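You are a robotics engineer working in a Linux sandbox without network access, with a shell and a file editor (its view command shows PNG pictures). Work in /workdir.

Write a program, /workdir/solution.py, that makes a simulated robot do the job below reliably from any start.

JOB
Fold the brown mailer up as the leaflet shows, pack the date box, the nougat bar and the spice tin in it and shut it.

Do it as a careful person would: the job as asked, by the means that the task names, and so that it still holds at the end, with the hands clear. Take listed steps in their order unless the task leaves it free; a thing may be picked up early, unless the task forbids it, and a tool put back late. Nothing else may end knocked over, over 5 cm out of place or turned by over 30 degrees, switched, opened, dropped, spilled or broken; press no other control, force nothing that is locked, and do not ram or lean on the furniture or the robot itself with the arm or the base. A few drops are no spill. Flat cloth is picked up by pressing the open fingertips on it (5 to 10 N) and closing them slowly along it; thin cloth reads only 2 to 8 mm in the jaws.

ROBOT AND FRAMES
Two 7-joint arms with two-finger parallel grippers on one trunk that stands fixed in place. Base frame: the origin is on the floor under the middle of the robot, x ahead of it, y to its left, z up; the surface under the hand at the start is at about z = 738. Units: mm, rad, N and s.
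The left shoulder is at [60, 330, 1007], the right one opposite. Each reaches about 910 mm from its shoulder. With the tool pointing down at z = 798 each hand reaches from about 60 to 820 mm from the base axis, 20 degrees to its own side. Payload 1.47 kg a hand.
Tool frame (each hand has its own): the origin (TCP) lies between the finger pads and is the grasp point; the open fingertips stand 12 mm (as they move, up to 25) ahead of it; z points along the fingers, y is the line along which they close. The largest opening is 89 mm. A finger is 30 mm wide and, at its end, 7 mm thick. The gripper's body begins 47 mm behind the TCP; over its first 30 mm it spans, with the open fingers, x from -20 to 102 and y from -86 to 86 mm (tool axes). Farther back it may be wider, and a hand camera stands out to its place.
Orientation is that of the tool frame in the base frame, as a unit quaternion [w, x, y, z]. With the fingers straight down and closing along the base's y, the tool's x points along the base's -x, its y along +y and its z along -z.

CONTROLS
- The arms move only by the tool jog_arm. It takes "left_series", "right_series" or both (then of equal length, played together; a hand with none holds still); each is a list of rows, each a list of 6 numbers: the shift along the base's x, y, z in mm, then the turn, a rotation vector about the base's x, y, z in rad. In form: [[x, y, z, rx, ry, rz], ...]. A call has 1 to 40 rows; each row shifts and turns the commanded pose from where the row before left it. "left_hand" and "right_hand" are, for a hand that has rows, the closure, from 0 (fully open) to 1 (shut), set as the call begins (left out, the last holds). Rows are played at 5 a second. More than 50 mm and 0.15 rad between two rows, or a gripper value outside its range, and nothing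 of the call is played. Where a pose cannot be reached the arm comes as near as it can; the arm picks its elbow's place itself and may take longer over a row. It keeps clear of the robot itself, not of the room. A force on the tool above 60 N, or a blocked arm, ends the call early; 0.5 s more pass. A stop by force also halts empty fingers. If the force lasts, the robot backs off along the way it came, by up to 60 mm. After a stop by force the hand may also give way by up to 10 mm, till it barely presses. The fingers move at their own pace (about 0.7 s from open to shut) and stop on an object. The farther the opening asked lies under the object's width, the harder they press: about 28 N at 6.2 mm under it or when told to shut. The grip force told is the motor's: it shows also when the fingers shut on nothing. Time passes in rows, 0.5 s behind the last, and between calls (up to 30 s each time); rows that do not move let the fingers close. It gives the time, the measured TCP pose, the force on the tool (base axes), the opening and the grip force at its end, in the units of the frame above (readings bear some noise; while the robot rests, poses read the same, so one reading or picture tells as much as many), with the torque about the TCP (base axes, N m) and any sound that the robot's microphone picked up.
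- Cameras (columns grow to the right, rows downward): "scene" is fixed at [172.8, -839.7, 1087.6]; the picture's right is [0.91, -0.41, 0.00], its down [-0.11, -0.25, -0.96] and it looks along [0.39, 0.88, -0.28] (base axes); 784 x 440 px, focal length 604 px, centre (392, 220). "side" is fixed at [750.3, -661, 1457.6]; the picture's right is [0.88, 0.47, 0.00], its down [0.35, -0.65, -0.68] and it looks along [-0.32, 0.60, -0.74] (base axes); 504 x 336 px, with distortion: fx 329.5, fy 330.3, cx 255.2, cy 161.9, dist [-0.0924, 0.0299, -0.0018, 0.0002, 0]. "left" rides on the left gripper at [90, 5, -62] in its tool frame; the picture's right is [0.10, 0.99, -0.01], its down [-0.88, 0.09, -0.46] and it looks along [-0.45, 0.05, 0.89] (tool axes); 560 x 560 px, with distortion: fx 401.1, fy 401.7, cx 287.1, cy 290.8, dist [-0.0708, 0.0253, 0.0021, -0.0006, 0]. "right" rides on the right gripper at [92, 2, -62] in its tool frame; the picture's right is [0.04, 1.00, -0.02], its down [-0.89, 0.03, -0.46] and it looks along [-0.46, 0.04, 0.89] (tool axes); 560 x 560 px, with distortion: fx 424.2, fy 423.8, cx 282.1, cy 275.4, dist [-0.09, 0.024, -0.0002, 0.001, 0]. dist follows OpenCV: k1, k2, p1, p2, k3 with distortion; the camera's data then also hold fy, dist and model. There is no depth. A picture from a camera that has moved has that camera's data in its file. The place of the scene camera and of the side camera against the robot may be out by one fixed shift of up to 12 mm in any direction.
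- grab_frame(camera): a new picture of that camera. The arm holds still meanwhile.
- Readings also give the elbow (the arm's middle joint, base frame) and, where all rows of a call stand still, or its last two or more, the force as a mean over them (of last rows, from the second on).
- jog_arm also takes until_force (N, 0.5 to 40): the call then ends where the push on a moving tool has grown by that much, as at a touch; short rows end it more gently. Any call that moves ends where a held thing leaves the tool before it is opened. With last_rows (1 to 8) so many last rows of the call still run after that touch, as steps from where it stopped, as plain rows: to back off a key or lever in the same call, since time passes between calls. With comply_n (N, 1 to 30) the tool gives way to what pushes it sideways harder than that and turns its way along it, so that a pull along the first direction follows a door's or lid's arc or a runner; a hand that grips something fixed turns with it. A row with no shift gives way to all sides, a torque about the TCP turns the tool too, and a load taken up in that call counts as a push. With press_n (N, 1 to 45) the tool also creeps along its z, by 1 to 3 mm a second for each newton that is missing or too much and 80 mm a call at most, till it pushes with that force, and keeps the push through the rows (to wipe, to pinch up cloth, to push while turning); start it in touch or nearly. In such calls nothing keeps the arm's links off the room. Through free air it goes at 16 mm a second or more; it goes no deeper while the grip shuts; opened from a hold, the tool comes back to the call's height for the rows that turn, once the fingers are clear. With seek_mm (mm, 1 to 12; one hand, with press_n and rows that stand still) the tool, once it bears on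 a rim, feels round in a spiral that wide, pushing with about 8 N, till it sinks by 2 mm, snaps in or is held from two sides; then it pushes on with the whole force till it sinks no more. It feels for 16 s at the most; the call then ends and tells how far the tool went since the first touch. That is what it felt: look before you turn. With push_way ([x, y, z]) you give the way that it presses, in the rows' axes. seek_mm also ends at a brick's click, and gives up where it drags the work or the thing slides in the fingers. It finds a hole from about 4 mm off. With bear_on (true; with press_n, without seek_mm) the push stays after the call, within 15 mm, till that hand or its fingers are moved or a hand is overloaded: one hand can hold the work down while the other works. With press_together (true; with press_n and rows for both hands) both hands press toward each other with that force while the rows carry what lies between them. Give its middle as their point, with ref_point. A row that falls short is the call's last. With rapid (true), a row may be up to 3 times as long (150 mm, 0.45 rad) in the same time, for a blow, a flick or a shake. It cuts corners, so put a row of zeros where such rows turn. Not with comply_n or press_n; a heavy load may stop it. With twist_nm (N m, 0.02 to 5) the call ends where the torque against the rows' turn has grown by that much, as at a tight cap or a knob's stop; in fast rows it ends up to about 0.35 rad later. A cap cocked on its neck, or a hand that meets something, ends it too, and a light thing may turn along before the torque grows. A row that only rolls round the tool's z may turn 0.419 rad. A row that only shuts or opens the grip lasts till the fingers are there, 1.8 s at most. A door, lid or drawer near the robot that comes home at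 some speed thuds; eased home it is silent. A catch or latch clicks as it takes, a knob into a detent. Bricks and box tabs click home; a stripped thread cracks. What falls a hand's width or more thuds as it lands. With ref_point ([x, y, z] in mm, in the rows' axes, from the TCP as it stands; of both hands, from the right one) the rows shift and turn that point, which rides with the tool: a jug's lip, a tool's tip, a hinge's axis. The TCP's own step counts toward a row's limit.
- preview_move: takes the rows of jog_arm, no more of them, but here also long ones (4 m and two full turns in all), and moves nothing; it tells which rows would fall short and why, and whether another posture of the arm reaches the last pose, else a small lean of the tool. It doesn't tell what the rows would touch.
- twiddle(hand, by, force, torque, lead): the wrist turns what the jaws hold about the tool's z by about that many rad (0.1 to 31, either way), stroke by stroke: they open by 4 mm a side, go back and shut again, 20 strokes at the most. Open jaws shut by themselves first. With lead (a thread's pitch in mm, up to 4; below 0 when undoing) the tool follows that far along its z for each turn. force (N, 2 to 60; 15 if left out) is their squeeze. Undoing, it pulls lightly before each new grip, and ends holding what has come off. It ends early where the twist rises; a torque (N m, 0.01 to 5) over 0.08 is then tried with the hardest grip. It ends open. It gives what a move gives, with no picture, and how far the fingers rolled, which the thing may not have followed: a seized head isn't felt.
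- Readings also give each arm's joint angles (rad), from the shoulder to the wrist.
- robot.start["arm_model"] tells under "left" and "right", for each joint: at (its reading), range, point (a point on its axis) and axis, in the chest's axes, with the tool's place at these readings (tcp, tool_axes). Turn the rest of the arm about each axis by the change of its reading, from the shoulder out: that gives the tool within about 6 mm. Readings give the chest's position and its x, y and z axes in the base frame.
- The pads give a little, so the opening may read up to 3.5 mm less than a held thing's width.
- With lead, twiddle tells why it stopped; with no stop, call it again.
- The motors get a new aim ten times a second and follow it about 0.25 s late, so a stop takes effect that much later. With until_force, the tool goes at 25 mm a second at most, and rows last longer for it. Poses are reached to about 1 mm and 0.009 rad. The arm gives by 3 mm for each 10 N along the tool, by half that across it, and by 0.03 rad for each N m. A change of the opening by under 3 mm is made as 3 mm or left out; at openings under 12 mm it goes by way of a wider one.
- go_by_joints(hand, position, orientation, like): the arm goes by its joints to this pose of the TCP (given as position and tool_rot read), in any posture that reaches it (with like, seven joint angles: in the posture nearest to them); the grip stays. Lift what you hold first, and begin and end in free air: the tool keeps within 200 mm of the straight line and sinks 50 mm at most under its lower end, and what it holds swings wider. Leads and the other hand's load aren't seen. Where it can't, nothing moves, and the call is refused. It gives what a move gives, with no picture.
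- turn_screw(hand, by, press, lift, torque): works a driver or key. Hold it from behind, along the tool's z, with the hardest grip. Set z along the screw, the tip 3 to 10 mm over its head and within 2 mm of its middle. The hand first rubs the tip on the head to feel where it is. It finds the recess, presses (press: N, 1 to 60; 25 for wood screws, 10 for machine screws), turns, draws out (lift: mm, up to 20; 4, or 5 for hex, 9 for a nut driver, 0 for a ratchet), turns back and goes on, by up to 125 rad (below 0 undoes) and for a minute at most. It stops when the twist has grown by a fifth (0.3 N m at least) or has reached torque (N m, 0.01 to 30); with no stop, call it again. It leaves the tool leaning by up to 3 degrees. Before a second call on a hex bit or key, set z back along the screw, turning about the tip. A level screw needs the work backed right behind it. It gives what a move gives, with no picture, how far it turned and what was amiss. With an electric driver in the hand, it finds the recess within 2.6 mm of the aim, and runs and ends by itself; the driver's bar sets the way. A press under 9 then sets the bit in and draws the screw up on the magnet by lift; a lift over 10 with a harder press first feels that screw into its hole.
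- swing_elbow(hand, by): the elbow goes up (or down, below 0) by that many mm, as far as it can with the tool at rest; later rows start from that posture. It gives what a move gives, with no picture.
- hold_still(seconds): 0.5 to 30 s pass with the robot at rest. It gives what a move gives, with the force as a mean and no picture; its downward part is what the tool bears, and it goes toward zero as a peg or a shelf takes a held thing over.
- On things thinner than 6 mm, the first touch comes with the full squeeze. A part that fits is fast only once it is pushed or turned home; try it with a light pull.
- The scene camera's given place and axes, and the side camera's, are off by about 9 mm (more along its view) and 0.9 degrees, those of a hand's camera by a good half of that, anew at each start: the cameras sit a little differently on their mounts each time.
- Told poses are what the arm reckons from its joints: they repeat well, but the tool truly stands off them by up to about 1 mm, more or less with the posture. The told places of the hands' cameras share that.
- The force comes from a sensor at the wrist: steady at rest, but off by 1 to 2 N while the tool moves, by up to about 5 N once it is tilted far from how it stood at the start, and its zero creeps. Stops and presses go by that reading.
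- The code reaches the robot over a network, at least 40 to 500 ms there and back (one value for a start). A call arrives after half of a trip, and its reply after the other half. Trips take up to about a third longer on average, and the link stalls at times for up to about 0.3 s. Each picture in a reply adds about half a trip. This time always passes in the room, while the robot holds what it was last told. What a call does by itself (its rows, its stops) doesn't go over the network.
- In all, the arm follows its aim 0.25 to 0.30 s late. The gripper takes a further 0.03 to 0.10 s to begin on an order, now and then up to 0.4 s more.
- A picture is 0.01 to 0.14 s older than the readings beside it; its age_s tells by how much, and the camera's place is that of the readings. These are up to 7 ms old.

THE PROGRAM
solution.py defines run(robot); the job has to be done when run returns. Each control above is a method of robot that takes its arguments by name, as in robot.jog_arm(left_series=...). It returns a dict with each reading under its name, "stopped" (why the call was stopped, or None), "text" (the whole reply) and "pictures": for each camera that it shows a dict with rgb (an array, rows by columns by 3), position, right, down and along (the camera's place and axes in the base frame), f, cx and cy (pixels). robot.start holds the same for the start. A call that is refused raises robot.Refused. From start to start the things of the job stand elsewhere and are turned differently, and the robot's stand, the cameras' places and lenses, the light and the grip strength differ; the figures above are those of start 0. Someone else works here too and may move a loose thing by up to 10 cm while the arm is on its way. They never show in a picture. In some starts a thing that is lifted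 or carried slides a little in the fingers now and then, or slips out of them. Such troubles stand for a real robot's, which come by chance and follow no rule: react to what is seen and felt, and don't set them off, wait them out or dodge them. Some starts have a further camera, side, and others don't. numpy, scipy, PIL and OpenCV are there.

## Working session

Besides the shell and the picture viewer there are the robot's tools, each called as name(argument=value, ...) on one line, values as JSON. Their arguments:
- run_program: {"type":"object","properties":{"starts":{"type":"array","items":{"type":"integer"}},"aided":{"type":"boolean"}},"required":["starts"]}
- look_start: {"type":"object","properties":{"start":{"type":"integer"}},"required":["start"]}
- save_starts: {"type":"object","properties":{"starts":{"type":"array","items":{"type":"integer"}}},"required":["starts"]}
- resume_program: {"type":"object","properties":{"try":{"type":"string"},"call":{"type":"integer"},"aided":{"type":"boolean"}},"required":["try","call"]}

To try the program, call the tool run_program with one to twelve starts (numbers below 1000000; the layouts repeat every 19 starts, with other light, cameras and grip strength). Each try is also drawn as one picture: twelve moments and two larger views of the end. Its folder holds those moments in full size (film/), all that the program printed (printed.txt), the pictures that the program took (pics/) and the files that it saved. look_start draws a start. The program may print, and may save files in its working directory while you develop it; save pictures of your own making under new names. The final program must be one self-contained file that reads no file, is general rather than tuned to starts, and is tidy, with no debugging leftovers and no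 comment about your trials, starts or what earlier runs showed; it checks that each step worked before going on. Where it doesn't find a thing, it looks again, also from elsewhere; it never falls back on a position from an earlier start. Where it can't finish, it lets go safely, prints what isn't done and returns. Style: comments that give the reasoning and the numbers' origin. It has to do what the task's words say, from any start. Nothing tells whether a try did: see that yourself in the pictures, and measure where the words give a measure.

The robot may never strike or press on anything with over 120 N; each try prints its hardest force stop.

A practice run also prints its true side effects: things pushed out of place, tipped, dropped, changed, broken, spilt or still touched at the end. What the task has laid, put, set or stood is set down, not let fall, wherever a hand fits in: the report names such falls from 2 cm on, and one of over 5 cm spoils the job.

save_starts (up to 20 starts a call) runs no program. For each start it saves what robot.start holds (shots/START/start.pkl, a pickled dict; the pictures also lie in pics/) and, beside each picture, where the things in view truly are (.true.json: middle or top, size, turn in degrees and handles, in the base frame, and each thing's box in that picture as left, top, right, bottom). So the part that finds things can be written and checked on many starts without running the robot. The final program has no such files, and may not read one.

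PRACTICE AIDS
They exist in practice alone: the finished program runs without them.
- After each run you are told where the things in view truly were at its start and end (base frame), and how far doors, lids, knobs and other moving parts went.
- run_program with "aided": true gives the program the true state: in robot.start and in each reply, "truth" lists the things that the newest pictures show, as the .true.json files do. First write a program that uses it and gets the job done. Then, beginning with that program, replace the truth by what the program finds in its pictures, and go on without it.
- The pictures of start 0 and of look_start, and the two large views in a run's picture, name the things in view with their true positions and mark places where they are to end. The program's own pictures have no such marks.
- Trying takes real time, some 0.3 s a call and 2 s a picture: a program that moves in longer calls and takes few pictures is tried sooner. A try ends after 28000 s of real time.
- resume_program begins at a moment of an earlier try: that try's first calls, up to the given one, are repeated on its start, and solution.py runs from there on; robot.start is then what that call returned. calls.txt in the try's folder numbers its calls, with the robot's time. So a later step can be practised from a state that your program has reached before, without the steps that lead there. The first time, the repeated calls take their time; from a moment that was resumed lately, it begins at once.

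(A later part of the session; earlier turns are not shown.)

```bash
cd /workdir; cat src/a_model.py src/c_hands.py src/d_bench.py
```

```text
"""Fold the brown mailer, pack the date box, the nougat bar and the spice tin, and shut it.

The flat blank is slid to a spot between the arms, lid toward the robot, so that each hand has
one side of it. From then on one hand holds the mailer while the other folds, in the leaflet's
order: front and back wall, ears, outer side walls, inner side walls, the lid's flaps. Then the
goods go in and the lid is shut. Card springs back, so a flap that has to stand by itself is bent
well past its place and held there for some seconds.

Mailer frame: the origin is under the middle of the bottom, x runs along the long side, y toward
the lid and z up. Lengths are in mm, angles in degrees, forces in N.
"""
from collections import namedtuple
from contextlib import suppress
from copy import deepcopy
from functools import partial
from itertools import product

import cv2
import numpy as np
from scipy.ndimage import binary_closing, distance_transform_edt, map_coordinates, uniform_filter1d
from scipy.optimize import least_squares
from scipy.spatial.transform import Rotation

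HANDS = ("left", "right")
SIDE = {"left": 1, "right": -1}
OTHER = {"left": "right", "right": "left"}


class Setback(Exception):
    """A step did not work; it can be tried again after a new look."""


def rotation(vector):
    return Rotation.from_rotvec(vector, degrees=True).as_matrix()


def cos_sin(angle):
    return np.cos(np.radians(angle)), np.sin(np.radians(angle))


def nearest(angle, to, period=360):
    """The angle, shifted by whole periods to lie as near as it can to another."""
    return to + (angle - to + period / 2) % period - period / 2


def rectangle(x0, x1, y0, y1):
    return [(x0, y0), (x1, y0), (x1, y1), (x0, y1)]


# ---------------------------------------------------------------------------------------------
# The mailer

# Measures of the die cut. The creases lie in the middle of the card's thickness.
CARD = 3.0
WALL_Y = 56.5        # creases of the front and the back wall
WALL = 59.0          # height of the front wall
EAR_X = 87.3         # creases of the ears, and the middle of a finished side wall
SIDE_X = 90.7        # creases of the outer side walls
WING_X = 79.5        # creases of the lid's wings
HINGE_Z = 59.4       # height of the lid's crease when the back wall stands
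LID = 110.0          # from the lid's crease to that of the tuck flap
RIM = 61.0           # height of the finished box
PIVOT = np.array([0.0, 49.0, 0.0])   # middle of the smallest circle (235 mm) round the blank

Panel = namedtuple("Panel", "parent hinge axis outline")


def die_cut():
    """The blank's panels, parents first. Left and right are those of the hand on that side."""
    tuck = [(75, 224.3), (75, 254.5), (72, 265.5), (64, 273.5), (53, 276.5)]
    ear = [(87.5, 59.5), (136, 59.7), (140, 64), (140, 97.5), (115, 111.5), (87.5, 113.3)]
    wing = [(79.5, 117.5), (87, 119), (95, 123), (104, 130), (115, 143), (128.5, 164),
            (128.5, 200.5), (79.5, 217.5)]
    panels = {
        "bottom": (None, (0, 0), (0, 0), rectangle(-SIDE_X, SIDE_X, -WALL_Y, WALL_Y)),
        "front": ("bottom", (0, -WALL_Y), (-1, 0), rectangle(-EAR_X, EAR_X, -115.5, -WALL_Y)),
        "back": ("bottom", (0, WALL_Y), (1, 0), rectangle(-EAR_X, EAR_X, WALL_Y, 114.4)),
        "lid": ("back", (0, 114.4), (1, 0), rectangle(-WING_X, WING_X, 114.4, 224.3)),
        "tuck": ("lid", (0, 224.3), (1, 0), tuck + [(-x, y) for x, y in tuck[::-1]]),
    }
    for hand, sign in SIDE.items():
        for name, parent, x, outline in (
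                ("front ear", "front", EAR_X, [(x, -y) for x, y in ear]),
                ("back ear", "back", EAR_X, ear),
                ("wing", "lid", WING_X, wing),
                ("outer", "bottom", SIDE_X, rectangle(SIDE_X, 148.8, -58.5, 58.5)),
                ("top", f"{hand} outer", 148.8, rectangle(148.8, 155.6, -54.5, 54.5)),
                ("inner", f"{hand} top", 155.6,
                 [(155.6, -54.5), (212.5, -51), (212.5, 51), (155.6, 54.5)])):
            panels[f"{hand} {name}"] = (parent, (sign * x, 0), (0, -sign),
                                        np.multiply(outline, (sign, 1)))
    return {name: Panel(parent, np.r_[hinge, 0.0], np.r_[axis, 0.0], np.array(outline, float))
            for name, (parent, hinge, axis, outline) in panels.items()}


PANELS = die_cut()
NAMES = list(PANELS)


def edge_samples(spacing=6.0):
    """Points along all edges of the flat panels: panel number, point, way along, way outward."""
    samples = []
    for number, panel in enumerate(PANELS.values()):
        corners = np.c_[panel.outline, np.zeros(len(panel.outline))]
        for a, b in zip(corners, np.roll(corners, -1, 0)):
            length = np.linalg.norm(b - a)
            along = (b - a) / length
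            outward = np.cross(along, (0, 0, 1))
            outward *= np.sign(outward @ (a - corners.mean(0)))
            count = max(1, round(length / spacing))
            samples += [(number, a + (b - a) * (k + 0.5) / count, along, outward)
                        for k in range(count)]
    return [np.array(column) for column in zip(*samples)]


EDGES = edge_samples()
Silhouette = namedtuple("Silhouette", "panel flat points outward")


class Mailer:
    """Where the mailer is believed to be, and how far each of its creases is folded."""

    def __init__(self, origin, yaw):
        self.origin = np.array(origin, float)
        self.yaw = yaw
        self.folds = dict.fromkeys(PANELS, 0.0)

    def to_base(self, points):
        return np.asarray(points) @ rotation((0, 0, self.yaw)).T + self.origin

    def from_base(self, points):
        return (np.asarray(points) - self.origin) @ rotation((0, 0, self.yaw))

    def frames(self):
        """For each panel, the turn and the shift that take it from the flat blank to its place."""
        frames = {None: (rotation((0, 0, self.yaw)), self.origin + (0, 0, CARD / 2))}
        creases = rotation([panel.axis * self.folds[name] for name, panel in PANELS.items()])
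        for (name, panel), crease in zip(PANELS.items(), creases):
            turn, shift = frames[panel.parent]
            frames[name] = (turn @ crease, shift + turn @ (panel.hinge - crease @ panel.hinge))
        return [np.array(column) for column in zip(*(frames[name] for name in PANELS))]

    def silhouette(self, eye):
        """The edge points that a camera at eye sees against the background."""
        panel, flat, along, outward = EDGES
        turns, shifts = self.frames()
        turn = turns[panel]
        points = np.einsum("nij,nj->ni", turn, flat) + shifts[panel]
        across = np.cross(np.einsum("nij,nj->ni", turn, along), points - eye)
        across /= np.linalg.norm(across, axis=1, keepdims=True)
        across *= np.where(np.einsum("nij,nj,ni->n", turn, outward, across) < 0, -1, 1)[:, None]
        # Of the card's two faces, the one that sticks out farther makes the silhouette.
        face = np.sign(np.sum(turn[:, :, 2] * across, axis=1, keepdims=True)) * CARD / 2
        points += face * turn[:, :, 2]
        free = np.ones(len(points), bool)
        for gap in (1.0, 4.0, 7.0):
            rays = points + gap * across - eye
            for other, other_turn, shift in zip(PANELS.values(), turns, shifts):
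                start, way = (eye - shift) @ other_turn, rays @ other_turn
                hit = start[:2] - way[:, :2] * start[2] / (way[:, 2:] + 1e-9)
                sides = np.roll(other.outline, -1, 0) - other.outline
                offset = hit[:, None] - other.outline
                left_of = sides[:, 0] * offset[..., 1] > sides[:, 1] * offset[..., 0]
                free &= left_of.any(1) & ~left_of.all(1)
        return Silhouette(panel[free], (flat + face * (0, 0, 1))[free], points[free], across[free])


# ---------------------------------------------------------------------------------------------
# Moving

SHOULDER = {"left": np.array([60.0, 330, 1007]), "right": np.array([60.0, -330, 1007])}
FULL = 88.7          # the largest opening
HALF_FINGER = 15.0   # half a finger's width
PAD = 6.5            # a fingertip's thickness; from 8 mm behind the tip on it is twice that


def tip_reach(opening):
    """How far the fingertips stand ahead of the TCP. The fingers swing on 55 mm links, which
    gives 12 mm when they are open and 24.4 mm when they are shut."""
    return np.sqrt(55.0 ** 2 - (opening / 2 - 9) ** 2) - 29.9


def pose(x, y, z, turn=0.0, lean=(0.0, 0.0), opening=0.0, point=(0.0, 0.0, 0.0)):
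    """A hand's pose as nine numbers that can be blended.

    x, y, z is where a point of the fingers is; point gives that point in the tool's axes, from
    the middle between the fingertips at this opening. The fingers point down with the camera
    toward the bearing turn; then the wrist is leaned toward +x and +y by lean."""
    return np.array([x, y, z, turn, *lean, point[0], point[1], point[2] + tip_reach(opening)])


def tool_frame(p):
    axes = rotation((-p[5], p[4], 0)) @ rotation((0, 0, p[3])) @ np.diag([1.0, -1, -1])
    return p[:3] - axes @ p[6:], axes


def turn_and_lean(axes, near):
    """The reverse of tool_frame; of the turns that are 360 apart, the one nearest to near."""
    up = -axes[:, 2]
    level = np.hypot(up[0], up[1])
    lean = np.degrees(np.arctan2(level, up[2])) * up[:2] / max(level, 1e-9)
    camera = rotation((lean[1], -lean[0], 0)) @ axes[:, 0]
    return nearest(np.degrees(np.arctan2(camera[1], camera[0])), near), lean


def raised(p, by):
    return p + by * np.eye(9)[2]


def bearing(hand, place):
    """From the shoulder to a place. With the camera turned this way the wrist is mid-range."""
    return np.degrees(np.arctan2(place[1] - SHOULDER[hand][1], place[0] - SHOULDER[hand][0]))


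def stretch(hand, p):
    """From the shoulder to the wrist joint, which the arm model has 247 mm behind the TCP and
    76 mm beside the tool's axis. The straight arm spans 644 mm."""
    tcp, axes = tool_frame(p)
    x, y, z = (SHOULDER[hand] - tcp) @ axes
    return np.hypot(np.hypot(x, y) - 76, z + 247)


class Hands:
    """Both arms, moved along paths of poses in the base frame."""

    def __init__(self, robot):
        self.robot = robot
        self.reading = robot.start
        self.clicks = 0
        # jog_arm takes steps from the commanded pose, so that pose is tracked here.
        self.aim = {hand: pose(0, 0, 0) for hand in HANDS}
        for hand in HANDS:
            self.resync(hand)

    def force(self, hand):
        return np.array(self.reading[f"{hand}_wrist_force"], float)

    def opening(self, hand):
        return self.reading[f"{hand}_gripper_width"]

    def measured(self, hand):
        """The measured pose, for the same point of the fingers as the last aim."""
        w, x, y, z = self.reading[f"{hand}_tool_rot"]
        axes = Rotation.from_quat([x, y, z, w]).as_matrix()
        tcp = np.array(self.reading[f"{hand}_position"], float)
        # The last joint tells how far the wrist is wound, which the orientation alone doesn't.
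        wound = SIDE[hand] * np.degrees(self.reading[f"{hand}_joint angles"][6])
        turn, lean = turn_and_lean(axes, bearing(hand, tcp) + wound)
        point = self.aim[hand][6:]
        return np.r_[tcp + axes @ point, turn, lean, point]

    def resync(self, hand):
        self.aim[hand] = self.measured(hand)

    def go_by_joints(self, hand, p, like):
        tcp, axes = tool_frame(p)
        x, y, z, w = Rotation.from_matrix(axes).as_quat().tolist()
        self.reading = self.robot.go_by_joints(hand=hand, position=tcp.tolist(),
                                               orientation=[w, x, y, z], like=like)
        self.resync(hand)

    def move(self, paths, openings=None, speed=150, **options):
        """Take each hand through its poses, at speed (mm/s) at most. True if a touch ended it."""
        track = {hand: [self.aim[hand]] for hand in paths}
        for goals in zip(*(np.atleast_2d(path) for path in paths.values())):
            # Rows are played at 5 a second and may turn by 8.6 degrees.
            legs = [(poses[-1], goal) for poses, goal in zip(track.values(), goals)]
            rows = max(max(np.linalg.norm(tool_frame(b)[0] - tool_frame(a)[0]) / (speed / 5),
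                           (abs(b[3] - a[3]) + np.linalg.norm(b[4:6] - a[4:6])) / 8.2, 1)
                       for a, b in legs)
            for poses, (a, b) in zip(track.values(), legs):
                poses += list(np.linspace(a, b, int(np.ceil(rows)) + 1)[1:])
        for hand, opening in (openings or {}).items():
            options[f"{hand}_hand"] = float(np.clip(1 - opening / FULL, 0, 1))
        ahead = {hand: poses[1:] for hand, poses in track.items()}
        stops = 0
        while any(ahead.values()):
            part = {hand: poses[:40] for hand, poses in ahead.items()}
            stopped = self.play(part, options)
            done = 40
            if stopped and "held thing left" in stopped and stops < 8:
                # This stop also comes when card slides off a finger that only pushed it, so the
                # path goes on; whoever carries something checks the opening.
                stops += 1
                done = int(np.argmin(sum(np.abs(np.array(poses) - self.aim[hand])[:, :6].sum(1)
                                         for hand, poses in part.items())))
            elif stopped and "as was asked" in stopped:
                return True
            elif stopped:
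                raise Setback(stopped)
            ahead = {hand: poses[done:] for hand, poses in ahead.items()}
        return False

    def play(self, part, options):
        """One call of jog_arm, a row for each pose. Gives why it ended early, or None."""
        series = {}
        for hand, poses in part.items():
            frames = [tool_frame(p) for p in [self.aim[hand]] + poses]
            series[f"{hand}_series"] = [
                np.r_[tcp - last_tcp, Rotation.from_matrix(axes @ last_axes.T).as_rotvec()].tolist()
                for (last_tcp, last_axes), (tcp, axes) in zip(frames, frames[1:])]
        self.reading = self.robot.jog_arm(**series, **options)
        self.clicks += self.reading["text"].count("click")
        stopped = self.reading["stopped"]
        if "out of reach" in self.reading["text"]:
            stopped = "a pose is out of reach"
        for hand, poses in part.items():
            self.aim[hand] = poses[-1]
            if stopped:
                self.resync(hand)
        return stopped

    def grip(self, hand, opening):
        self.move({hand: [self.aim[hand]] * 2}, {hand: opening})
        return self.opening(hand)

    def bear_down(self, hand, force):
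        """Press down, and keep pressing until this hand is moved again."""
        self.move({hand: [self.aim[hand]] * 5}, press_n=force, push_way=[0, 0, -1], bear_on=True)

    def lift(self, hand, by):
        """Straight up. A press has shifted the commanded pose, so it is read anew in free air."""
        self.move({hand: raised(self.aim[hand], by)})
        self.resync(hand)

    def wait(self, seconds):
        self.reading = self.robot.hold_still(seconds=seconds)



# ---------------------------------------------------------------------------------------------
# The work place

# Both hands reach all round the mailer when its bottom lies here with the lid toward the robot.
SPOT = np.array([510.0, 0.0, 0.0])
SPOT_YAW = 90.0

# Places and turns of a hand in the mailer's frame.
REST = (230, -30, 150, 0)
ABOVE = (40, 0, 245, 0)
BESIDE = (150, 0, 245, 90)


class Bench:
    """What is known of the mailer and the goods, and moves in the mailer's frame."""

    def __init__(self, robot):
        self.robot = robot
        self.hands = Hands(robot)
        self.mailer = Mailer(SPOT + (0, 0, 738), SPOT_YAW)   # only the middle of the first search
        self.mounts = {hand: np.zeros(6) for hand in HANDS}
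        self.goods = dict.fromkeys(GOODS)   # those still to be packed, and where they were seen
        self.overview = []
        self.tries = 0                      # how often the present step has failed

    @property
    def table(self):
        return self.mailer.origin[2]

    def at(self, hand, x, y, z, turn=0.0, lean=(0.0, 0.0), opening=0.0, point=(0.0, 0.0, 0.0)):
        """A pose in the mailer's frame, mirrored for the right hand, so that +x is always that
        hand's own side. At turn 0 its camera is toward the front, at 90 outward."""
        side, yaw = SIDE[hand], self.mailer.yaw
        return pose(*self.mailer.to_base((side * x, y, z)), yaw - 90 + side * turn,
                    (rotation((0, 0, yaw)) @ (side * lean[0], lean[1], 0))[:2], opening,
                    (point[0], side * point[1], point[2]))

    def where(self, hand):
        """The measured place of the fingers, mirrored like the poses of at."""
        return self.mailer.from_base(self.hands.measured(hand)[:3]) * (SIDE[hand], 1, 1)

    def go(self, hand, path, opening=None, **options):
        openings = None if opening is None else {hand: opening}
        return self.hands.move({hand: path}, openings, **options)

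    def rest(self, *hands):
        self.hands.move({hand: self.at(hand, *REST) for hand in hands}, speed=200)

    def picture(self, hand):
        return Picture(self.robot.grab_frame(camera=hand)["pictures"][hand], self.mounts[hand])

    def view(self, poses):
        """Pictures from these poses. Two still rows let the lagging arms come to rest."""
        self.hands.move({hand: [p] * 3 for hand, p in poses.items()}, dict.fromkeys(poses, FULL),
                        speed=220)
        return [self.picture(hand) for hand in poses]

    def look(self, hand, creases=None, views=(ABOVE, BESIDE)):
        """Find the mailer anew, and the angles of these creases (each with its range)."""
        creases = creases or {}
        for view in views:
            pictures = self.view({hand: self.at(hand, *view)})
            guesses = [deepcopy(self.mailer) for _ in range(2)]
            search_mailer(guesses[1], pictures, (120, 120), 40)   # in case it was moved
            shares = []
            for guess in guesses:
                share = fit_mailer(guess, pictures)
                for name, (least, most) in creases.items():
                    guess.folds[name] = scan_crease(guess, pictures, name,
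                                                    np.arange(least, most + 1, 4))[0]
                shares.append(fit_mailer(guess, pictures, list(creases)) if creases else share)
            best = int(shares[1] > shares[0] + 0.1)
            if shares[best] > 0.3:
                self.mailer = guesses[best]
                return self.mailer.folds
        raise Setback("the mailer doesn't show as it should")

    def survey(self, blank=False):
        """Find the goods, and if asked the flat blank, from high above. Whatever doesn't show
        from the first places is looked for from further ones."""
        self.overview = []
        for places in (((520, 450), (520, 170)), ((350, 380), (640, 330))):
            for x, y in places:
                self.overview += self.view({hand: pose(x, side * y, self.table + 390, side * 90)
                                            for hand, side in SIDE.items()})
            missing = []
            if blank:
                self.mailer = Mailer(SPOT + (0, 0, self.table), SPOT_YAW)
                search_mailer(self.mailer, self.overview, (200, 340), 180)
                if fit_mailer(self.mailer, self.overview, tolerance=8) < 0.3:
                    missing.append("mailer")
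            self.goods = {name: find_good(name, self.overview, self.table) for name in self.goods}
            missing += [name for name, good in self.goods.items() if good is None]
            if not missing:
                return
        raise Setback(f"not found: {', '.join(missing)}")

    def bare(self, places):
        """Whether the bare table showed at these places in the last survey."""
        points = np.insert(places, 2, self.table, axis=-1)
        return np.any([picture.sample(picture.warmth, points) < -0.17
                       for picture in self.overview], axis=0)

    def let_go(self):
        """Free both hands from whatever they hold, and take them aside."""
        for hand in HANDS:
            self.hands.resync(hand)
            with suppress(Setback):
                self.hands.grip(hand, self.hands.opening(hand) + 14)
            if self.where(hand)[2] < 230:
                with suppress(Setback):
                    p = self.hands.aim[hand]
                    self.go(hand, p - np.r_[80 * tool_frame(p)[1][:, 2], np.zeros(6)], speed=80)
        for hand in HANDS:
            with suppress(Setback):
                x, y, z = self.where(hand)
                self.go(hand, [np.r_[self.at(hand, max(x, REST[0]), y, max(z, 120))[:3],
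                                     self.hands.aim[hand][3:]], self.at(hand, *REST)])
```

```bash
cd /workdir; cat src/e_goods.py
```

```text
# ---------------------------------------------------------------------------------------------
# Handling the goods

GRIP_Z = 8.0     # fingertips above a good's foot: any deeper and they don't fit into the box
REACH = 625.0    # the largest stretch that is asked of an arm


def outline(good, margin=0.0):
    """Points all round a good's footprint."""
    x, y = np.clip(np.multiply(cos_sin(np.arange(0, 360, 22.5)), np.sqrt(2)), -1, 1)
    local = np.c_[x * (good.length / 2 + margin), y * (good.width / 2 + margin)]
    return good.centre + local @ rotation((0, 0, good.yaw))[:2, :2].T


def choose_grip(bench, name):
    """The hand and the pose that take a good across its width. The hand leans along the good
    only as far as its reach demands, and keeps its camera over bare table where it can."""
    good = bench.goods[name]
    ways = np.arange(0, 360, 30) if name == "spice tin" else good.yaw + np.array([0, 180])
    options = []
    for way in ways:
        along = np.array(cos_sin(way))
        crowded = 1 - bench.bare(good.centre + np.outer(range(70, 150, 10), along)).mean()
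        # Beyond 20 degrees toward the camera, the camera would touch the table.
        for hand, lean in product(HANDS, range(-45, 21, 5)):
            middle = bearing(hand, good.centre)
            turn = nearest(way, middle)
            grip = pose(*good.centre, bench.table + GRIP_Z + abs(lean) / 8, turn, lean * along,
                        good.width)
            if (abs(turn - middle) <= 150 and SIDE[hand] * good.centre[1] > -100
                    and max(stretch(hand, grip), stretch(hand, raised(grip, 110))) <= REACH):
                options.append((3 * abs(lean) + 12 * crowded + abs(turn - middle) / 40
                                + stretch(hand, grip) / 50, hand, grip))
    if not options:
        raise Setback(f"the {name} is out of reach")
    return min(options, key=lambda option: option[0])[1:]


def holds(bench, hand):
    """The jaws are never told to shut fully on a good, so their force means that it is there."""
    return bench.hands.reading[f"{hand}_finger_force"] > 8


def pick_up(bench, name):
    """Grip a good and lift it a little. Gives the hand."""
    hand = None
    for _ in range(4):
        if hand:
            bench.go(hand, raised(bench.hands.aim[hand], 60))
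        hand, grip = choose_grip(bench, name)
        # Someone may move it while the arm is on its way, so the last look is from just above.
        for height in (110, 40):
            before = bench.goods[name]
            good = find_good(name, bench.view({hand: raised(grip, height)}), bench.table)
            if good is None:
                bench.survey()
                hand = None
                break
            bench.goods[name] = good
            shift = good.centre - before.centre
            turn = 0 if name == "spice tin" else nearest(good.yaw - before.yaw, 0, 180)
            if np.linalg.norm(shift) > 25 or abs(turn) > 12:
                break
            grip = grip + np.r_[shift, 0, turn, np.zeros(5)]
        else:
            break
    else:
        raise Setback(f"the {name} isn't where it was seen")
    if bench.go(hand, grip, good.width + 26, until_force=4) and bench.where(hand)[2] > 15:
        raise Setback(f"a finger met something above the {name}")
    # Light cartons are spoilt by a hard grip, so the jaws close only until they bear.
    for under in (3, 7, 11):
        bench.hands.grip(hand, good.width - under)
        if holds(bench, hand):
            break
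    bench.go(hand, raised(grip, 30), speed=60)
    if not holds(bench, hand):
        raise Setback(f"the {name} isn't in the hand")
    return hand


def put_down(bench, hand, place, highest):
    """Lower the held good to the pose place until it bears, and let it go if that is no more
    than highest above place."""
    bench.go(hand, raised(place, -4), until_force=7)
    if bench.hands.measured(hand)[2] > place[2] + highest:
        raise Setback("the good met something on its way down")
    bench.hands.grip(hand, bench.hands.opening(hand) + 9)


# ---------------------------------------------------------------------------------------------
# Laying the work out

CELL = 5.0   # the table is mapped in cells this wide
CORNER = np.array([150.0, -750.0])
CELLS = CORNER + CELL * np.stack(np.meshgrid(np.arange(170), np.arange(300)), -1)
# Where the hands come low beside the mailer while they fold it at the spot.
ELBOW_ROOM = [(350, 215), (510, 285), (670, 215), (670, -215), (510, -285), (350, -215)]


def covered(polygons):
    """A map of the cells within these polygons."""
    cells = np.zeros(CELLS.shape[:2], np.uint8)
    for polygon in polygons:
        cv2.fillPoly(cells, [np.round((polygon - CORNER) / CELL).astype(np.int32)], 1)
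    return cells > 0


def distance(cells, places):
    """How far each of the places is from the nearest marked cell."""
    index = np.moveaxis((places - CORNER) / CELL, -1, 0)[::-1]
    return map_coordinates(distance_transform_edt(~cells) * CELL, index, order=1)


def route(mailer):
    """The blank on its way to the spot. It is slid first and turned there, because there its
    circle is clear of the robot and of the leaflet."""
    start = mailer.to_base(PIVOT)
    end = Mailer(SPOT + (0, 0, start[2]), SPOT_YAW).to_base(PIVOT)
    stages = [(pivot, mailer.yaw)
              for pivot in np.linspace(start, end, int(np.linalg.norm(end - start) / 15) + 2)]
    stages += [(end, yaw)
               for yaw in np.linspace(mailer.yaw, SPOT_YAW, int(abs(SPOT_YAW - mailer.yaw) / 5) + 2)]
    return [Mailer(pivot - rotation((0, 0, yaw)) @ PIVOT, yaw) for pivot, yaw in stages]


def swept(mailer):
    return covered(stage.to_base(np.insert(panel.outline, 2, 0, axis=1))[:, :2]
                   for stage in route(mailer) for panel in PANELS.values())


def free_place(bench, name, hand):
    """A place for a good on the bare table, out of the way and within that hand's easy reach."""
    good = bench.goods[name]
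    table = binary_closing(bench.bare(CELLS) | covered([outline(good, 20)]), iterations=2)
    taken = (~table | swept(bench.mailer) | covered([ELBOW_ROOM])
             | covered(outline(other, 20) for other in bench.goods.values() if other is not good))
    places = CELLS[::2, ::2].reshape(-1, 2)
    radius = np.linalg.norm(places - SHOULDER[hand][:2], axis=1)
    places = places[(radius > 300) & (radius < 660) & (SIDE[hand] * places[:, 1] > 230)]
    options = []
    for yaw in (0, 45, 90, 135):
        rim = outline(good._replace(centre=0, yaw=yaw))
        room = distance(taken, places[:, None] + rim).min(1)
        worth = np.minimum(room, 30) - np.linalg.norm(places - good.centre, axis=1) / 50
        options.append((worth.max(), room[worth.argmax()], yaw, *places[worth.argmax()]))
    _, room, yaw, *centre = max(options)
    if room < 10:
        raise Setback(f"there is no free place for the {name}")
    return good._replace(centre=np.array(centre), yaw=yaw)


def set_aside(bench, name):
    free_place(bench, name, choose_grip(bench, name)[0])   # pick nothing up without a place for it
    hand = pick_up(bench, name)
    good = free_place(bench, name, hand)
    lifted = bench.hands.aim[hand]
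    middle = bearing(hand, good.centre)
    turn = nearest(good.yaw, np.clip(lifted[3], middle - 55, middle + 55), 180)
    lean = rotation((0, 0, turn - lifted[3]))[:2, :2] @ lifted[4:6]
    over = np.r_[good.centre, lifted[2], turn, lean, lifted[6:]]
    bench.go(hand, over, speed=120)
    if not holds(bench, hand):
        raise Setback(f"the {name} slipped out of the fingers")
    put_down(bench, hand, raised(over, -30), 12)
    bench.goods[name] = good
    bench.go(hand, raised(over, 90))


def aside(bench, hand):
    """A pose from which a hand sees the middle of the table without being in the other's way."""
    return pose(500, SIDE[hand] * 260, bench.table + 330, SIDE[hand] * 90)


def touch_blank(bench):
    """Set the open fingers on the blank's middle, which also tells the table's height. The wrist
    is wound back by half of the turn that the blank needs. Gives the hand."""
    pivot = bench.mailer.to_base(PIVOT)
    hand = "left" if pivot[1] > 0 else "right"
    on = pose(*pivot, bearing(hand, SPOT) - (SPOT_YAW - bench.mailer.yaw) / 2, opening=FULL)
    bench.hands.move({hand: raised(on, 150), OTHER[hand]: aside(bench, OTHER[hand])},
                     dict.fromkeys(HANDS, FULL), speed=220)
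    bench.go(hand, raised(on, 40))
    if not bench.go(hand, raised(on, -25), until_force=4):
        raise Setback("the fingers didn't meet the blank")
    return hand


def slide_blank(bench):
    """The pads grip the card about three times as well as the card grips the table."""
    hand = touch_blank(bench)
    # The other hand's camera tells how the blank lies under the fingers by now.
    pictures = [bench.picture(OTHER[hand])]
    search_mailer(bench.mailer, pictures, (120, 120), 40)
    share = fit_mailer(bench.mailer, pictures, tolerance=4)
    on = bench.hands.aim[hand]
    contact = bench.mailer.from_base(on[:3])
    if share > 0.3 and np.linalg.norm(contact - PIVOT) < 35 and abs(contact[2] - CARD) < 5:
        path = [np.r_[stage.to_base(contact), on[3] + stage.yaw - bench.mailer.yaw, on[4:]]
                for stage in route(bench.mailer)]
        bench.go(hand, [on] * 4 + path, press_n=12, push_way=[0, 0, -1])
    bench.hands.lift(hand, 120)


def find_things(bench):
    """Bring the arms into a known posture, find the things and feel the table's height."""
    for hand in sorted(HANDS, key=lambda hand: SIDE[hand] * bench.hands.aim[hand][1]):
        # Elbow up and the wrist in the middle of its range.
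        bench.hands.go_by_joints(hand, pose(520, SIDE[hand] * 330, bench.table + 340),
                                 [0, -0.05, 0, 1.75, 0, 1.45, 0])
    bench.survey(blank=True)
    hand = touch_blank(bench)
    bench.mailer.origin[2] += bench.where(hand)[2] - CARD
    bench.hands.lift(hand, 120)


def lay_out(bench):
    """Set aside the goods that are in the way or hard to reach, and bring the blank to the spot."""
    for _ in range(8):
        bench.survey(blank=True)
        placed = (np.linalg.norm((bench.mailer.origin - SPOT)[:2]) < 14
                  and abs(bench.mailer.yaw - SPOT_YAW) < 7)
        needed = swept(bench.mailer) | covered([ELBOW_ROOM] * int(placed))
        in_the_way = [name for name, good in bench.goods.items()
                      if distance(needed, outline(good)).min() < (1 if placed else 12)
                      or placed and choose_grip(bench, name)[1][4:6].any()]
        for name in in_the_way:
            bench.hands.move({hand: aside(bench, hand) for hand in HANDS}, speed=220)
            set_aside(bench, name)
        if not in_the_way:
            if placed:
                return
            slide_blank(bench)
    raise Setback("the blank doesn't come to lie free at the spot")


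def calibrate(bench):
    """The cameras' told places are some 5 mm out, and the folds need about 2. The flat blank,
    seen from three sides and heights, is the target that shows how each camera really sits."""
    pictures = []
    for view in ((130, 20, 190, 90), (150, -60, 260, -15), (150, 60, 300, -165)):
        pictures += bench.view({hand: bench.at(hand, *view) for hand in HANDS})
    bench.rest(*HANDS)
    search_mailer(bench.mailer, pictures, (120, 120), 40)
    if fit_mailer(bench.mailer, pictures, mounts=list(bench.mounts.values())) < 0.4:
        raise Setback("the blank's edges don't show well enough")
```

```bash
cd /workdir; cat src/b_vision.py src/g_run.py
```

```text
# ---------------------------------------------------------------------------------------------
# Seeing

# Length and width of each of the goods as it lies flat; they differ by some percent.
GOODS = {"date box": (115, 46), "nougat bar": (95, 32), "spice tin": (52, 52)}
GOODS_HEIGHT = 18.0
# How much of a good must show its colour: green, pink, and the orange rim of the tin's pale lid.
COLOUR_SHARE = {"date box": 0.1, "nougat bar": 0.3, "spice tin": 0.03}

Good = namedtuple("Good", "centre yaw length width")


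class Picture:
    """A hand camera's picture. mount is that camera's shift and turn against its told place."""

    def __init__(self, data, mount):
        self.position = np.array(data["position"], float)
        self.axes = np.array([data["right"], data["down"], data["along"]], float)
        self.focal = np.array([data["f"], data.get("fy", data["f"])], float)
        self.centre = np.array([data["cx"], data["cy"]], float) - 0.5
        self.dist = np.array(data.get("dist", np.zeros(5)), float)
        self.mount = mount
        # Ratios of the colour channels hardly change in shadow. The warmth of the blue table
        # is about -0.4, that of brown card +0.4.
        smooth = cv2.GaussianBlur(np.asarray(data["rgb"], np.float32), (0, 0), 0.7)
        red, green, blue = np.log(smooth + 6).transpose(2, 0, 1)
        self.warmth = red - blue
        self.coloured = {"date box": np.minimum(green - red, green - blue) > 0.12,
                         "nougat bar": (red - green > 0.1) & (blue - green > -0.09),
                         "spice tin": (red - green > 0.25) & (red - blue > 0.45)}
        # Shadow and gloss make the table's colour paler but keep its hue. What has another hue,
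        # or is both pale and bright, as a glossy carton is, lies on the table or beyond it.
        tint = (red - green) + 1j * (blue - green)
        bluest = self.warmth <= np.percentile(self.warmth, 20)
        tint /= np.median(tint.real[bluest]) + 1j * np.median(tint.imag[bluest]) + 1e-6
        bright = green > np.median(green[bluest]) + 0.35
        self.foreign = (tint.real < np.where(bright, 0.3, 0.1)) | (np.abs(tint.imag) > 0.45)

    @property
    def eye(self):
        return self.position + self.mount[:3] @ self.axes

    def project(self, points):
        local = (points - self.eye) @ (rotation(self.mount[3:]) @ self.axes).T
        depth = np.maximum(local[..., 2], 1.0)
        x, y = local[..., 0] / depth, local[..., 1] / depth
        k1, k2, p1, p2, k3 = self.dist
        r = x * x + y * y
        gain = 1 + r * (k1 + r * (k2 + r * k3))
        gain = np.where(r < 1.5, gain, 10.0)   # the lens model holds only within the view
        bent = np.stack([x * gain + 2 * p1 * x * y + p2 * (r + 2 * x * x),
                         y * gain + p1 * (r + 2 * y * y) + 2 * p2 * x * y], -1)
        return bent * self.focal + self.centre

    def sample(self, image, points):
        """The image's values where these points show; NaN outside the picture."""
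        pixels = self.project(points)
        return map_coordinates(np.asarray(image, np.float32), [pixels[..., 1], pixels[..., 0]],
                               order=1, cval=np.nan)

    def onto(self, pixels, z):
        """Where the rays of these pixels meet the level z."""
        bent = (np.reshape(pixels, (-1, 1, 2)) - self.centre) / self.focal
        straight = cv2.undistortPoints(bent, np.eye(3), self.dist)[:, 0]
        rays = np.c_[straight, np.ones(len(straight))] @ rotation(self.mount[3:]) @ self.axes
        eye = self.eye
        return eye[:2] + rays[:, :2] * (z - eye[2]) / np.minimum(rays[:, 2:], -0.05)


def contrast(picture, points, outward):
    """For each edge point, how much it has card inside and table outside, from -1 to 1."""
    inside, outside = (np.clip(picture.sample(picture.warmth, points + way * outward), -0.2, 0.3)
                       for way in (-1, 1))
    return np.nan_to_num(inside - outside) / 0.5


def search_mailer(mailer, pictures, reach, swing):
    """Try places within reach (x, y) and turns within swing, coarse to fine; keep the best."""
    for step, turn_step in ((20, 10), (6, 3)):
        shifts = np.array([(x, y, 0) for x in np.arange(-reach[0], reach[0] + 1, step)
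                           for y in np.arange(-reach[1], reach[1] + 1, step)])
        turns = np.arange(-swing, swing + 1, turn_step)
        scores = np.zeros((len(turns), len(shifts)))
        for picture in pictures:
            edge = mailer.silhouette(picture.eye)
            some = slice(None, None, max(1, len(edge.points) // 70))
            for row, turn in zip(scores, rotation(np.outer(turns, (0, 0, 1)))):
                points = (edge.points[some] - mailer.origin) @ turn.T + mailer.origin
                row += contrast(picture, points + shifts[:, None],
                                0.8 * step * edge.outward[some] @ turn.T).sum(1)
        best_turn, best_shift = np.unravel_index(scores.argmax(), scores.shape)
        mailer.origin += shifts[best_shift]
        mailer.yaw = nearest(mailer.yaw + turns[best_turn], 90)
        reach, swing = (24, 24), 12


def find_edges(picture, edge, reach):
    """How far outward (mm) of each silhouette point the card ends; NaN where no end shows."""
    offsets = np.arange(-reach - 4, reach + 4.1, 0.5)
    profile = picture.sample(picture.warmth,
                             edge.points[:, None] + offsets[:, None] * edge.outward[:, None])
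    seen = ~np.isnan(profile).any(1)
    profile = np.clip(np.nan_to_num(profile), -0.6, 0.5)
    level = uniform_filter1d(profile, 5, axis=1)
    at = (level[:, 5:-11] - level[:, 11:-5]).argmax(1) + 8
    rows = np.arange(len(at))
    card, ground = level[rows, at - 6], level[rows, at + 6]
    # The share of card colour in a window across the edge gives its place within the window.
    window = profile[rows[:, None], at[:, None] + np.arange(-4, 5)]
    share = (window - ground[:, None]) / np.maximum(card - ground, 0.01)[:, None]
    found = offsets[at] + 0.5 * (np.clip(share, 0, 1).sum(1) - 4.5)
    return np.where(seen & (card > 0.15) & (ground < 0.05) & (card - ground > 0.3), found, np.nan)


def fit_mailer(mailer, pictures, creases=(), mounts=(), tolerance=1.5):
    """Fit the mailer's place to the card's edges, and with it the named creases or the cameras'
    mounts. Gives the share of the silhouette that was found within tolerance."""
    def apply(values):
        mailer.origin[:2], mailer.yaw = values[:2], values[2]
        rest = list(values[3:])
        for name in creases:
            mailer.folds[name] = rest.pop(0)
        for mount, part in zip(mounts, np.reshape(rest, (-1, 6))):
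            mount[:] = part

    def misfit(values):
        apply(values)
        turns, shifts = mailer.frames()
        errors = []
        for picture, panel, flat, target, normal in matches:
            points = np.einsum("nij,nj->ni", turns[panel], flat) + shifts[panel]
            errors.append(np.sum((picture.project(points) - target) * normal, axis=1))
        return np.concatenate(errors + [(values - prior) / spread])

    # A weak pull toward the present values steadies whatever the pictures don't show.
    prior = np.concatenate([mailer.origin[:2], [mailer.yaw],
                            [mailer.folds[name] for name in creases], *mounts])
    spread = np.array([100.0] * 3 + [30.0] * len(creases)
                      + [10, 10, 10, 1, 1, 1] * len(mounts))
    values = prior
    for reach in (14, 7, 3):
        matches, in_view = [], 0
        for picture in pictures:
            edge = mailer.silhouette(picture.eye)
            in_view += np.isfinite(picture.sample(picture.warmth, edge.points)).sum()
            offset = find_edges(picture, edge, reach)
            ok = np.isfinite(offset)
            found = edge.points[ok] + offset[ok, None] * edge.outward[ok]
            target = picture.project(found)
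            normal = picture.project(found + edge.outward[ok]) - target
            normal /= np.sum(normal ** 2, axis=1, keepdims=True)   # errors come out in mm
            matches.append((picture, edge.panel[ok], edge.flat[ok], target, normal))
        values = least_squares(misfit, values, loss="cauchy", f_scale=reach / 4, x_scale="jac",
                               max_nfev=20).x
        errors = misfit(values)[:-len(prior)]
    return np.sum(np.abs(errors) < tolerance) / max(in_view, 40)


def scan_crease(mailer, pictures, name, angles):
    """The one of these angles at which most of the panel's edges show, and by how many edge
    points it beats the typical angle."""
    before = mailer.folds[name]
    scores = np.zeros(len(angles))
    for k, angle in enumerate(angles):
        mailer.folds[name] = angle
        for picture in pictures:
            edge = mailer.silhouette(picture.eye)
            scores[k] += contrast(picture, edge.points, 3 * edge.outward).sum()
    mailer.folds[name] = before
    return float(angles[scores.argmax()]), scores.max() - np.median(scores)


def patches(picture, name):
    """Outlines of whatever stands out from the table and has some of that good's colour. A good
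    that touches something else in the picture is told from it by its colour alone."""
    coloured = picture.coloured[name]
    for mask in (picture.foreign, coloured):
        mask = cv2.medianBlur(mask.astype(np.uint8), 3)
        mask = cv2.morphologyEx(mask, cv2.MORPH_CLOSE, np.ones((3, 3), np.uint8))
        for contour in cv2.findContours(mask, cv2.RETR_LIST, cv2.CHAIN_APPROX_SIMPLE)[0]:
            hull = cv2.convexHull(contour)
            if cv2.contourArea(contour) > 300 and 1 < hull.min() and hull.max() < len(mask) - 2:
                if coloured[cv2.fillConvexPoly(0 * mask, hull, 1) > 0].mean() > COLOUR_SHARE[name]:
                    yield hull


def find_good(name, pictures, floor):
    """The patch that has that good's size best, if it lies on the table at the level floor."""
    best, best_error = None, 1.0
    for picture in pictures:
        for hull in patches(picture, name):
            # The patch shows the top and some sides. What it covers both at the level of the
            # top and at that of the foot is the footprint.
            foot, top = (picture.onto(hull, z).astype(np.float32)
                         for z in (floor + 1, floor + GOODS_HEIGHT))
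            area, footprint = cv2.intersectConvexConvex(foot, top)
            if area < 500:
                continue
            centre, (length, width), yaw = cv2.minAreaRect(footprint)
            if length < width:
                length, width, yaw = width, length, yaw + 90
            slant = np.linalg.norm(centre - picture.eye[:2]) / (picture.eye[2] - floor)
            error = (abs(length / GOODS[name][0] - 1) / 0.35 + abs(width / GOODS[name][1] - 1) / 0.6
                     + 0.2 * slant)
            round_it = np.c_[centre + (length / 2 + 12) * np.c_[cos_sin(np.arange(0, 360, 10))],
                             np.full(36, floor)]
            on_table = np.mean(picture.sample(picture.foreign, round_it) < 0.5) > 0.3
            if error < best_error and on_table:
                best, best_error = Good(np.array(centre), yaw, length, width), error
    return best


# ---------------------------------------------------------------------------------------------
# Packing and shutting

def push_back(bench, hand):
    """The wide knuckles let the date box down only in the middle of the box. Fingers that open
    between it and the front wall then push it to the back, without pushing the box about."""
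    def fingers(y, z, lean, opening):
        return bench.at(hand, 0, y, z, turn, (0, lean), opening)

    turn = 90 * np.sign(SIDE[hand] * bench.hands.aim[hand][3])
    bench.go(hand, [fingers(-30, 75, 8, 0)] * 3 + [fingers(-37, 30, 8, 0)], 0)
    bench.go(hand, fingers(-37, 15, 8, 0), until_force=5)
    for opening, lean in ((14, 4), (35, 0)):
        bench.go(hand, [fingers(opening / 2 - 34 - lean / 2, 15, lean, opening)] * 2, opening)
    bench.go(hand, [fingers(-16, 15, 0, 26), fingers(-16, 90, 0, 26)], 26)


def pack(bench, name):
    """The date box lies at the back, the nougat bar before it and the tin on top of the two.
    That keeps all three clear of the wings and the tuck flap, which come down inside the walls."""
    y, floor = {"date box": (-3, CARD), "nougat bar": (-19, CARD),
                "spice tin": (10, CARD + GOODS_HEIGHT)}[name]
    hand = pick_up(bench, name)
    width = bench.goods[name].width
    lifted = bench.hands.aim[hand]
    bench.look(OTHER[hand], {"lid": (-60, 0)}, (BESIDE,))
    bench.rest(OTHER[hand])
    turn = 0 if name == "spice tin" else 90 * np.sign(SIDE[hand] * lifted[3] + 0.1)
    place = bench.at(hand, 0, y, floor + GRIP_Z, turn, opening=width)
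    high = RIM + GRIP_Z + 14
    bench.go(hand, [raised(lifted, 30), bench.at(hand, 220, -15, high, turn, opening=width),
                    bench.at(hand, 0, -15, high, turn, opening=width)], speed=120)
    bench.picture(hand)
    if not holds(bench, hand):
        raise Setback(f"the {name} slipped out of the fingers")
    bench.go(hand, raised(place, 30), speed=60)
    put_down(bench, hand, place, 14)
    bench.go(hand, raised(place, 75), speed=80)
    if name == "date box":
        push_back(bench, hand)
    del bench.goods[name]
    bench.go(hand, bench.at(hand, 40, -30, 200, turn))
    bench.look(hand, {"lid": (-60, 0)})
    bench.rest(hand)


def shut_lid(bench):
    """One hand lies on a side wall and holds the box. The other goes astride the lid's ridge:
    its rear finger brings the lid down, its front finger bends the tuck flap in past the front
    wall. Then both fingers press the lid home."""
    def holder(x, z):
        return bench.at("left", x, 0, z, -90, (82, 0), 50, (-HALF_FINGER, 0, 0))

    def rear(angle, along, opening, lean=0.0, off=0.0):
        """The rear fingertip on the lid, which is open by angle, this far along from its hinge."""
        c, s = cos_sin(angle)
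        off += CARD / 2
        return bench.at("right", 0, WALL_Y - along * c + off * s, HINGE_Z + along * s + off * c,
                        90, (0, lean), opening, (0, -opening / 2, 0))

    def straddle(angle, tuck):
        """So deep over the ridge that the front fingertip bends the tuck flap to this angle."""
        (c, s), (flap_c, flap_s) = cos_sin(angle), cos_sin(tuck - angle)
        depth = (56 - 1.5 / s - 1.5 / flap_s) / (c / s + flap_c / flap_s)
        return rear(angle, LID - (depth + 1.5 * c) / s, 56)

    wide = 90 - bench.look("right", {"lid": (-60, 0)}, (BESIDE,))["lid"]
    bench.hands.move({"left": [bench.at("left", 220, -30, 130, 0, (20, 0)), holder(130, 80),
                               holder(88, 68)],
                      "right": [bench.at("right", 150, 60, 260, 90), rear(wide, 190, FULL, 25, 15),
                                rear(wide, 90, FULL, 25, 15)]}, {"left": 50, "right": FULL})
    bench.hands.bear_down("left", 30)
    bench.go("right", [rear(angle, np.interp(angle, [38, 70], [93, 85]), FULL,
                            np.interp(angle, [70, 120], [0, 25]))
                       for angle in np.linspace(wide, 38, 10)], speed=60)
    bench.go("right", [rear(38, 93, 56)] * 2, 56)
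    bench.go("right", [straddle(38, tuck) for tuck in range(60, 121, 10)])
    bench.go("right", [straddle(angle, min(120, angle + 90)) for angle in (34, 30, 26, 22, 19)])
    bench.go("right", [rear(15, 65, 56), rear(10, 78, 56), rear(5, 92, 56)])
    for opening in (38, 20, 0):
        bench.go("right", rear(4, 92, opening), opening, speed=20)
    bench.go("right", rear(-5, 92, 0), speed=10, until_force=25)
    bench.hands.lift("right", 70)
    bench.hands.lift("left", 20)
    bench.go("left", holder(160, 110))
    bench.mailer.folds.update({"lid": 90, "tuck": 90})
    bench.look("right", {"lid": (40, 92)})
    bench.rest(*HANDS)


# ---------------------------------------------------------------------------------------------
# The job

STEPS = [("find the things", find_things),
         ("lay the blank out", lay_out),
         ("measure the blank", calibrate),
         ("lift the front wall and the lid", lift_walls),
         ("fold up the front and the back wall", fold_walls),
         ("fold in the right ears", partial(fold_ears, hand="right")),
         ("fold in the left ears", partial(fold_ears, hand="left")),
         ("fold the side walls", fold_side_walls),
         ("fold the tuck flap and the left wing", partial(fold_lid_flaps, hand="left")),
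         ("fold the right wing", partial(fold_lid_flaps, hand="right")),
         *((f"pack the {name}", partial(pack, name=name)) for name in GOODS),
         ("shut the lid", shut_lid)]


def run(robot):
    bench = Bench(robot)
    for number, (task, step) in enumerate(STEPS):
        for bench.tries in range(4):
            try:
                step(bench)
                break
            except (Setback, robot.Refused) as setback:
                print(f"Setback while trying to {task}: {setback}")
                bench.let_go()
        else:
            print("Not done:", "; ".join(task for task, _ in STEPS[number:]))
            return
    print("The mailer is folded, packed and shut.")
```

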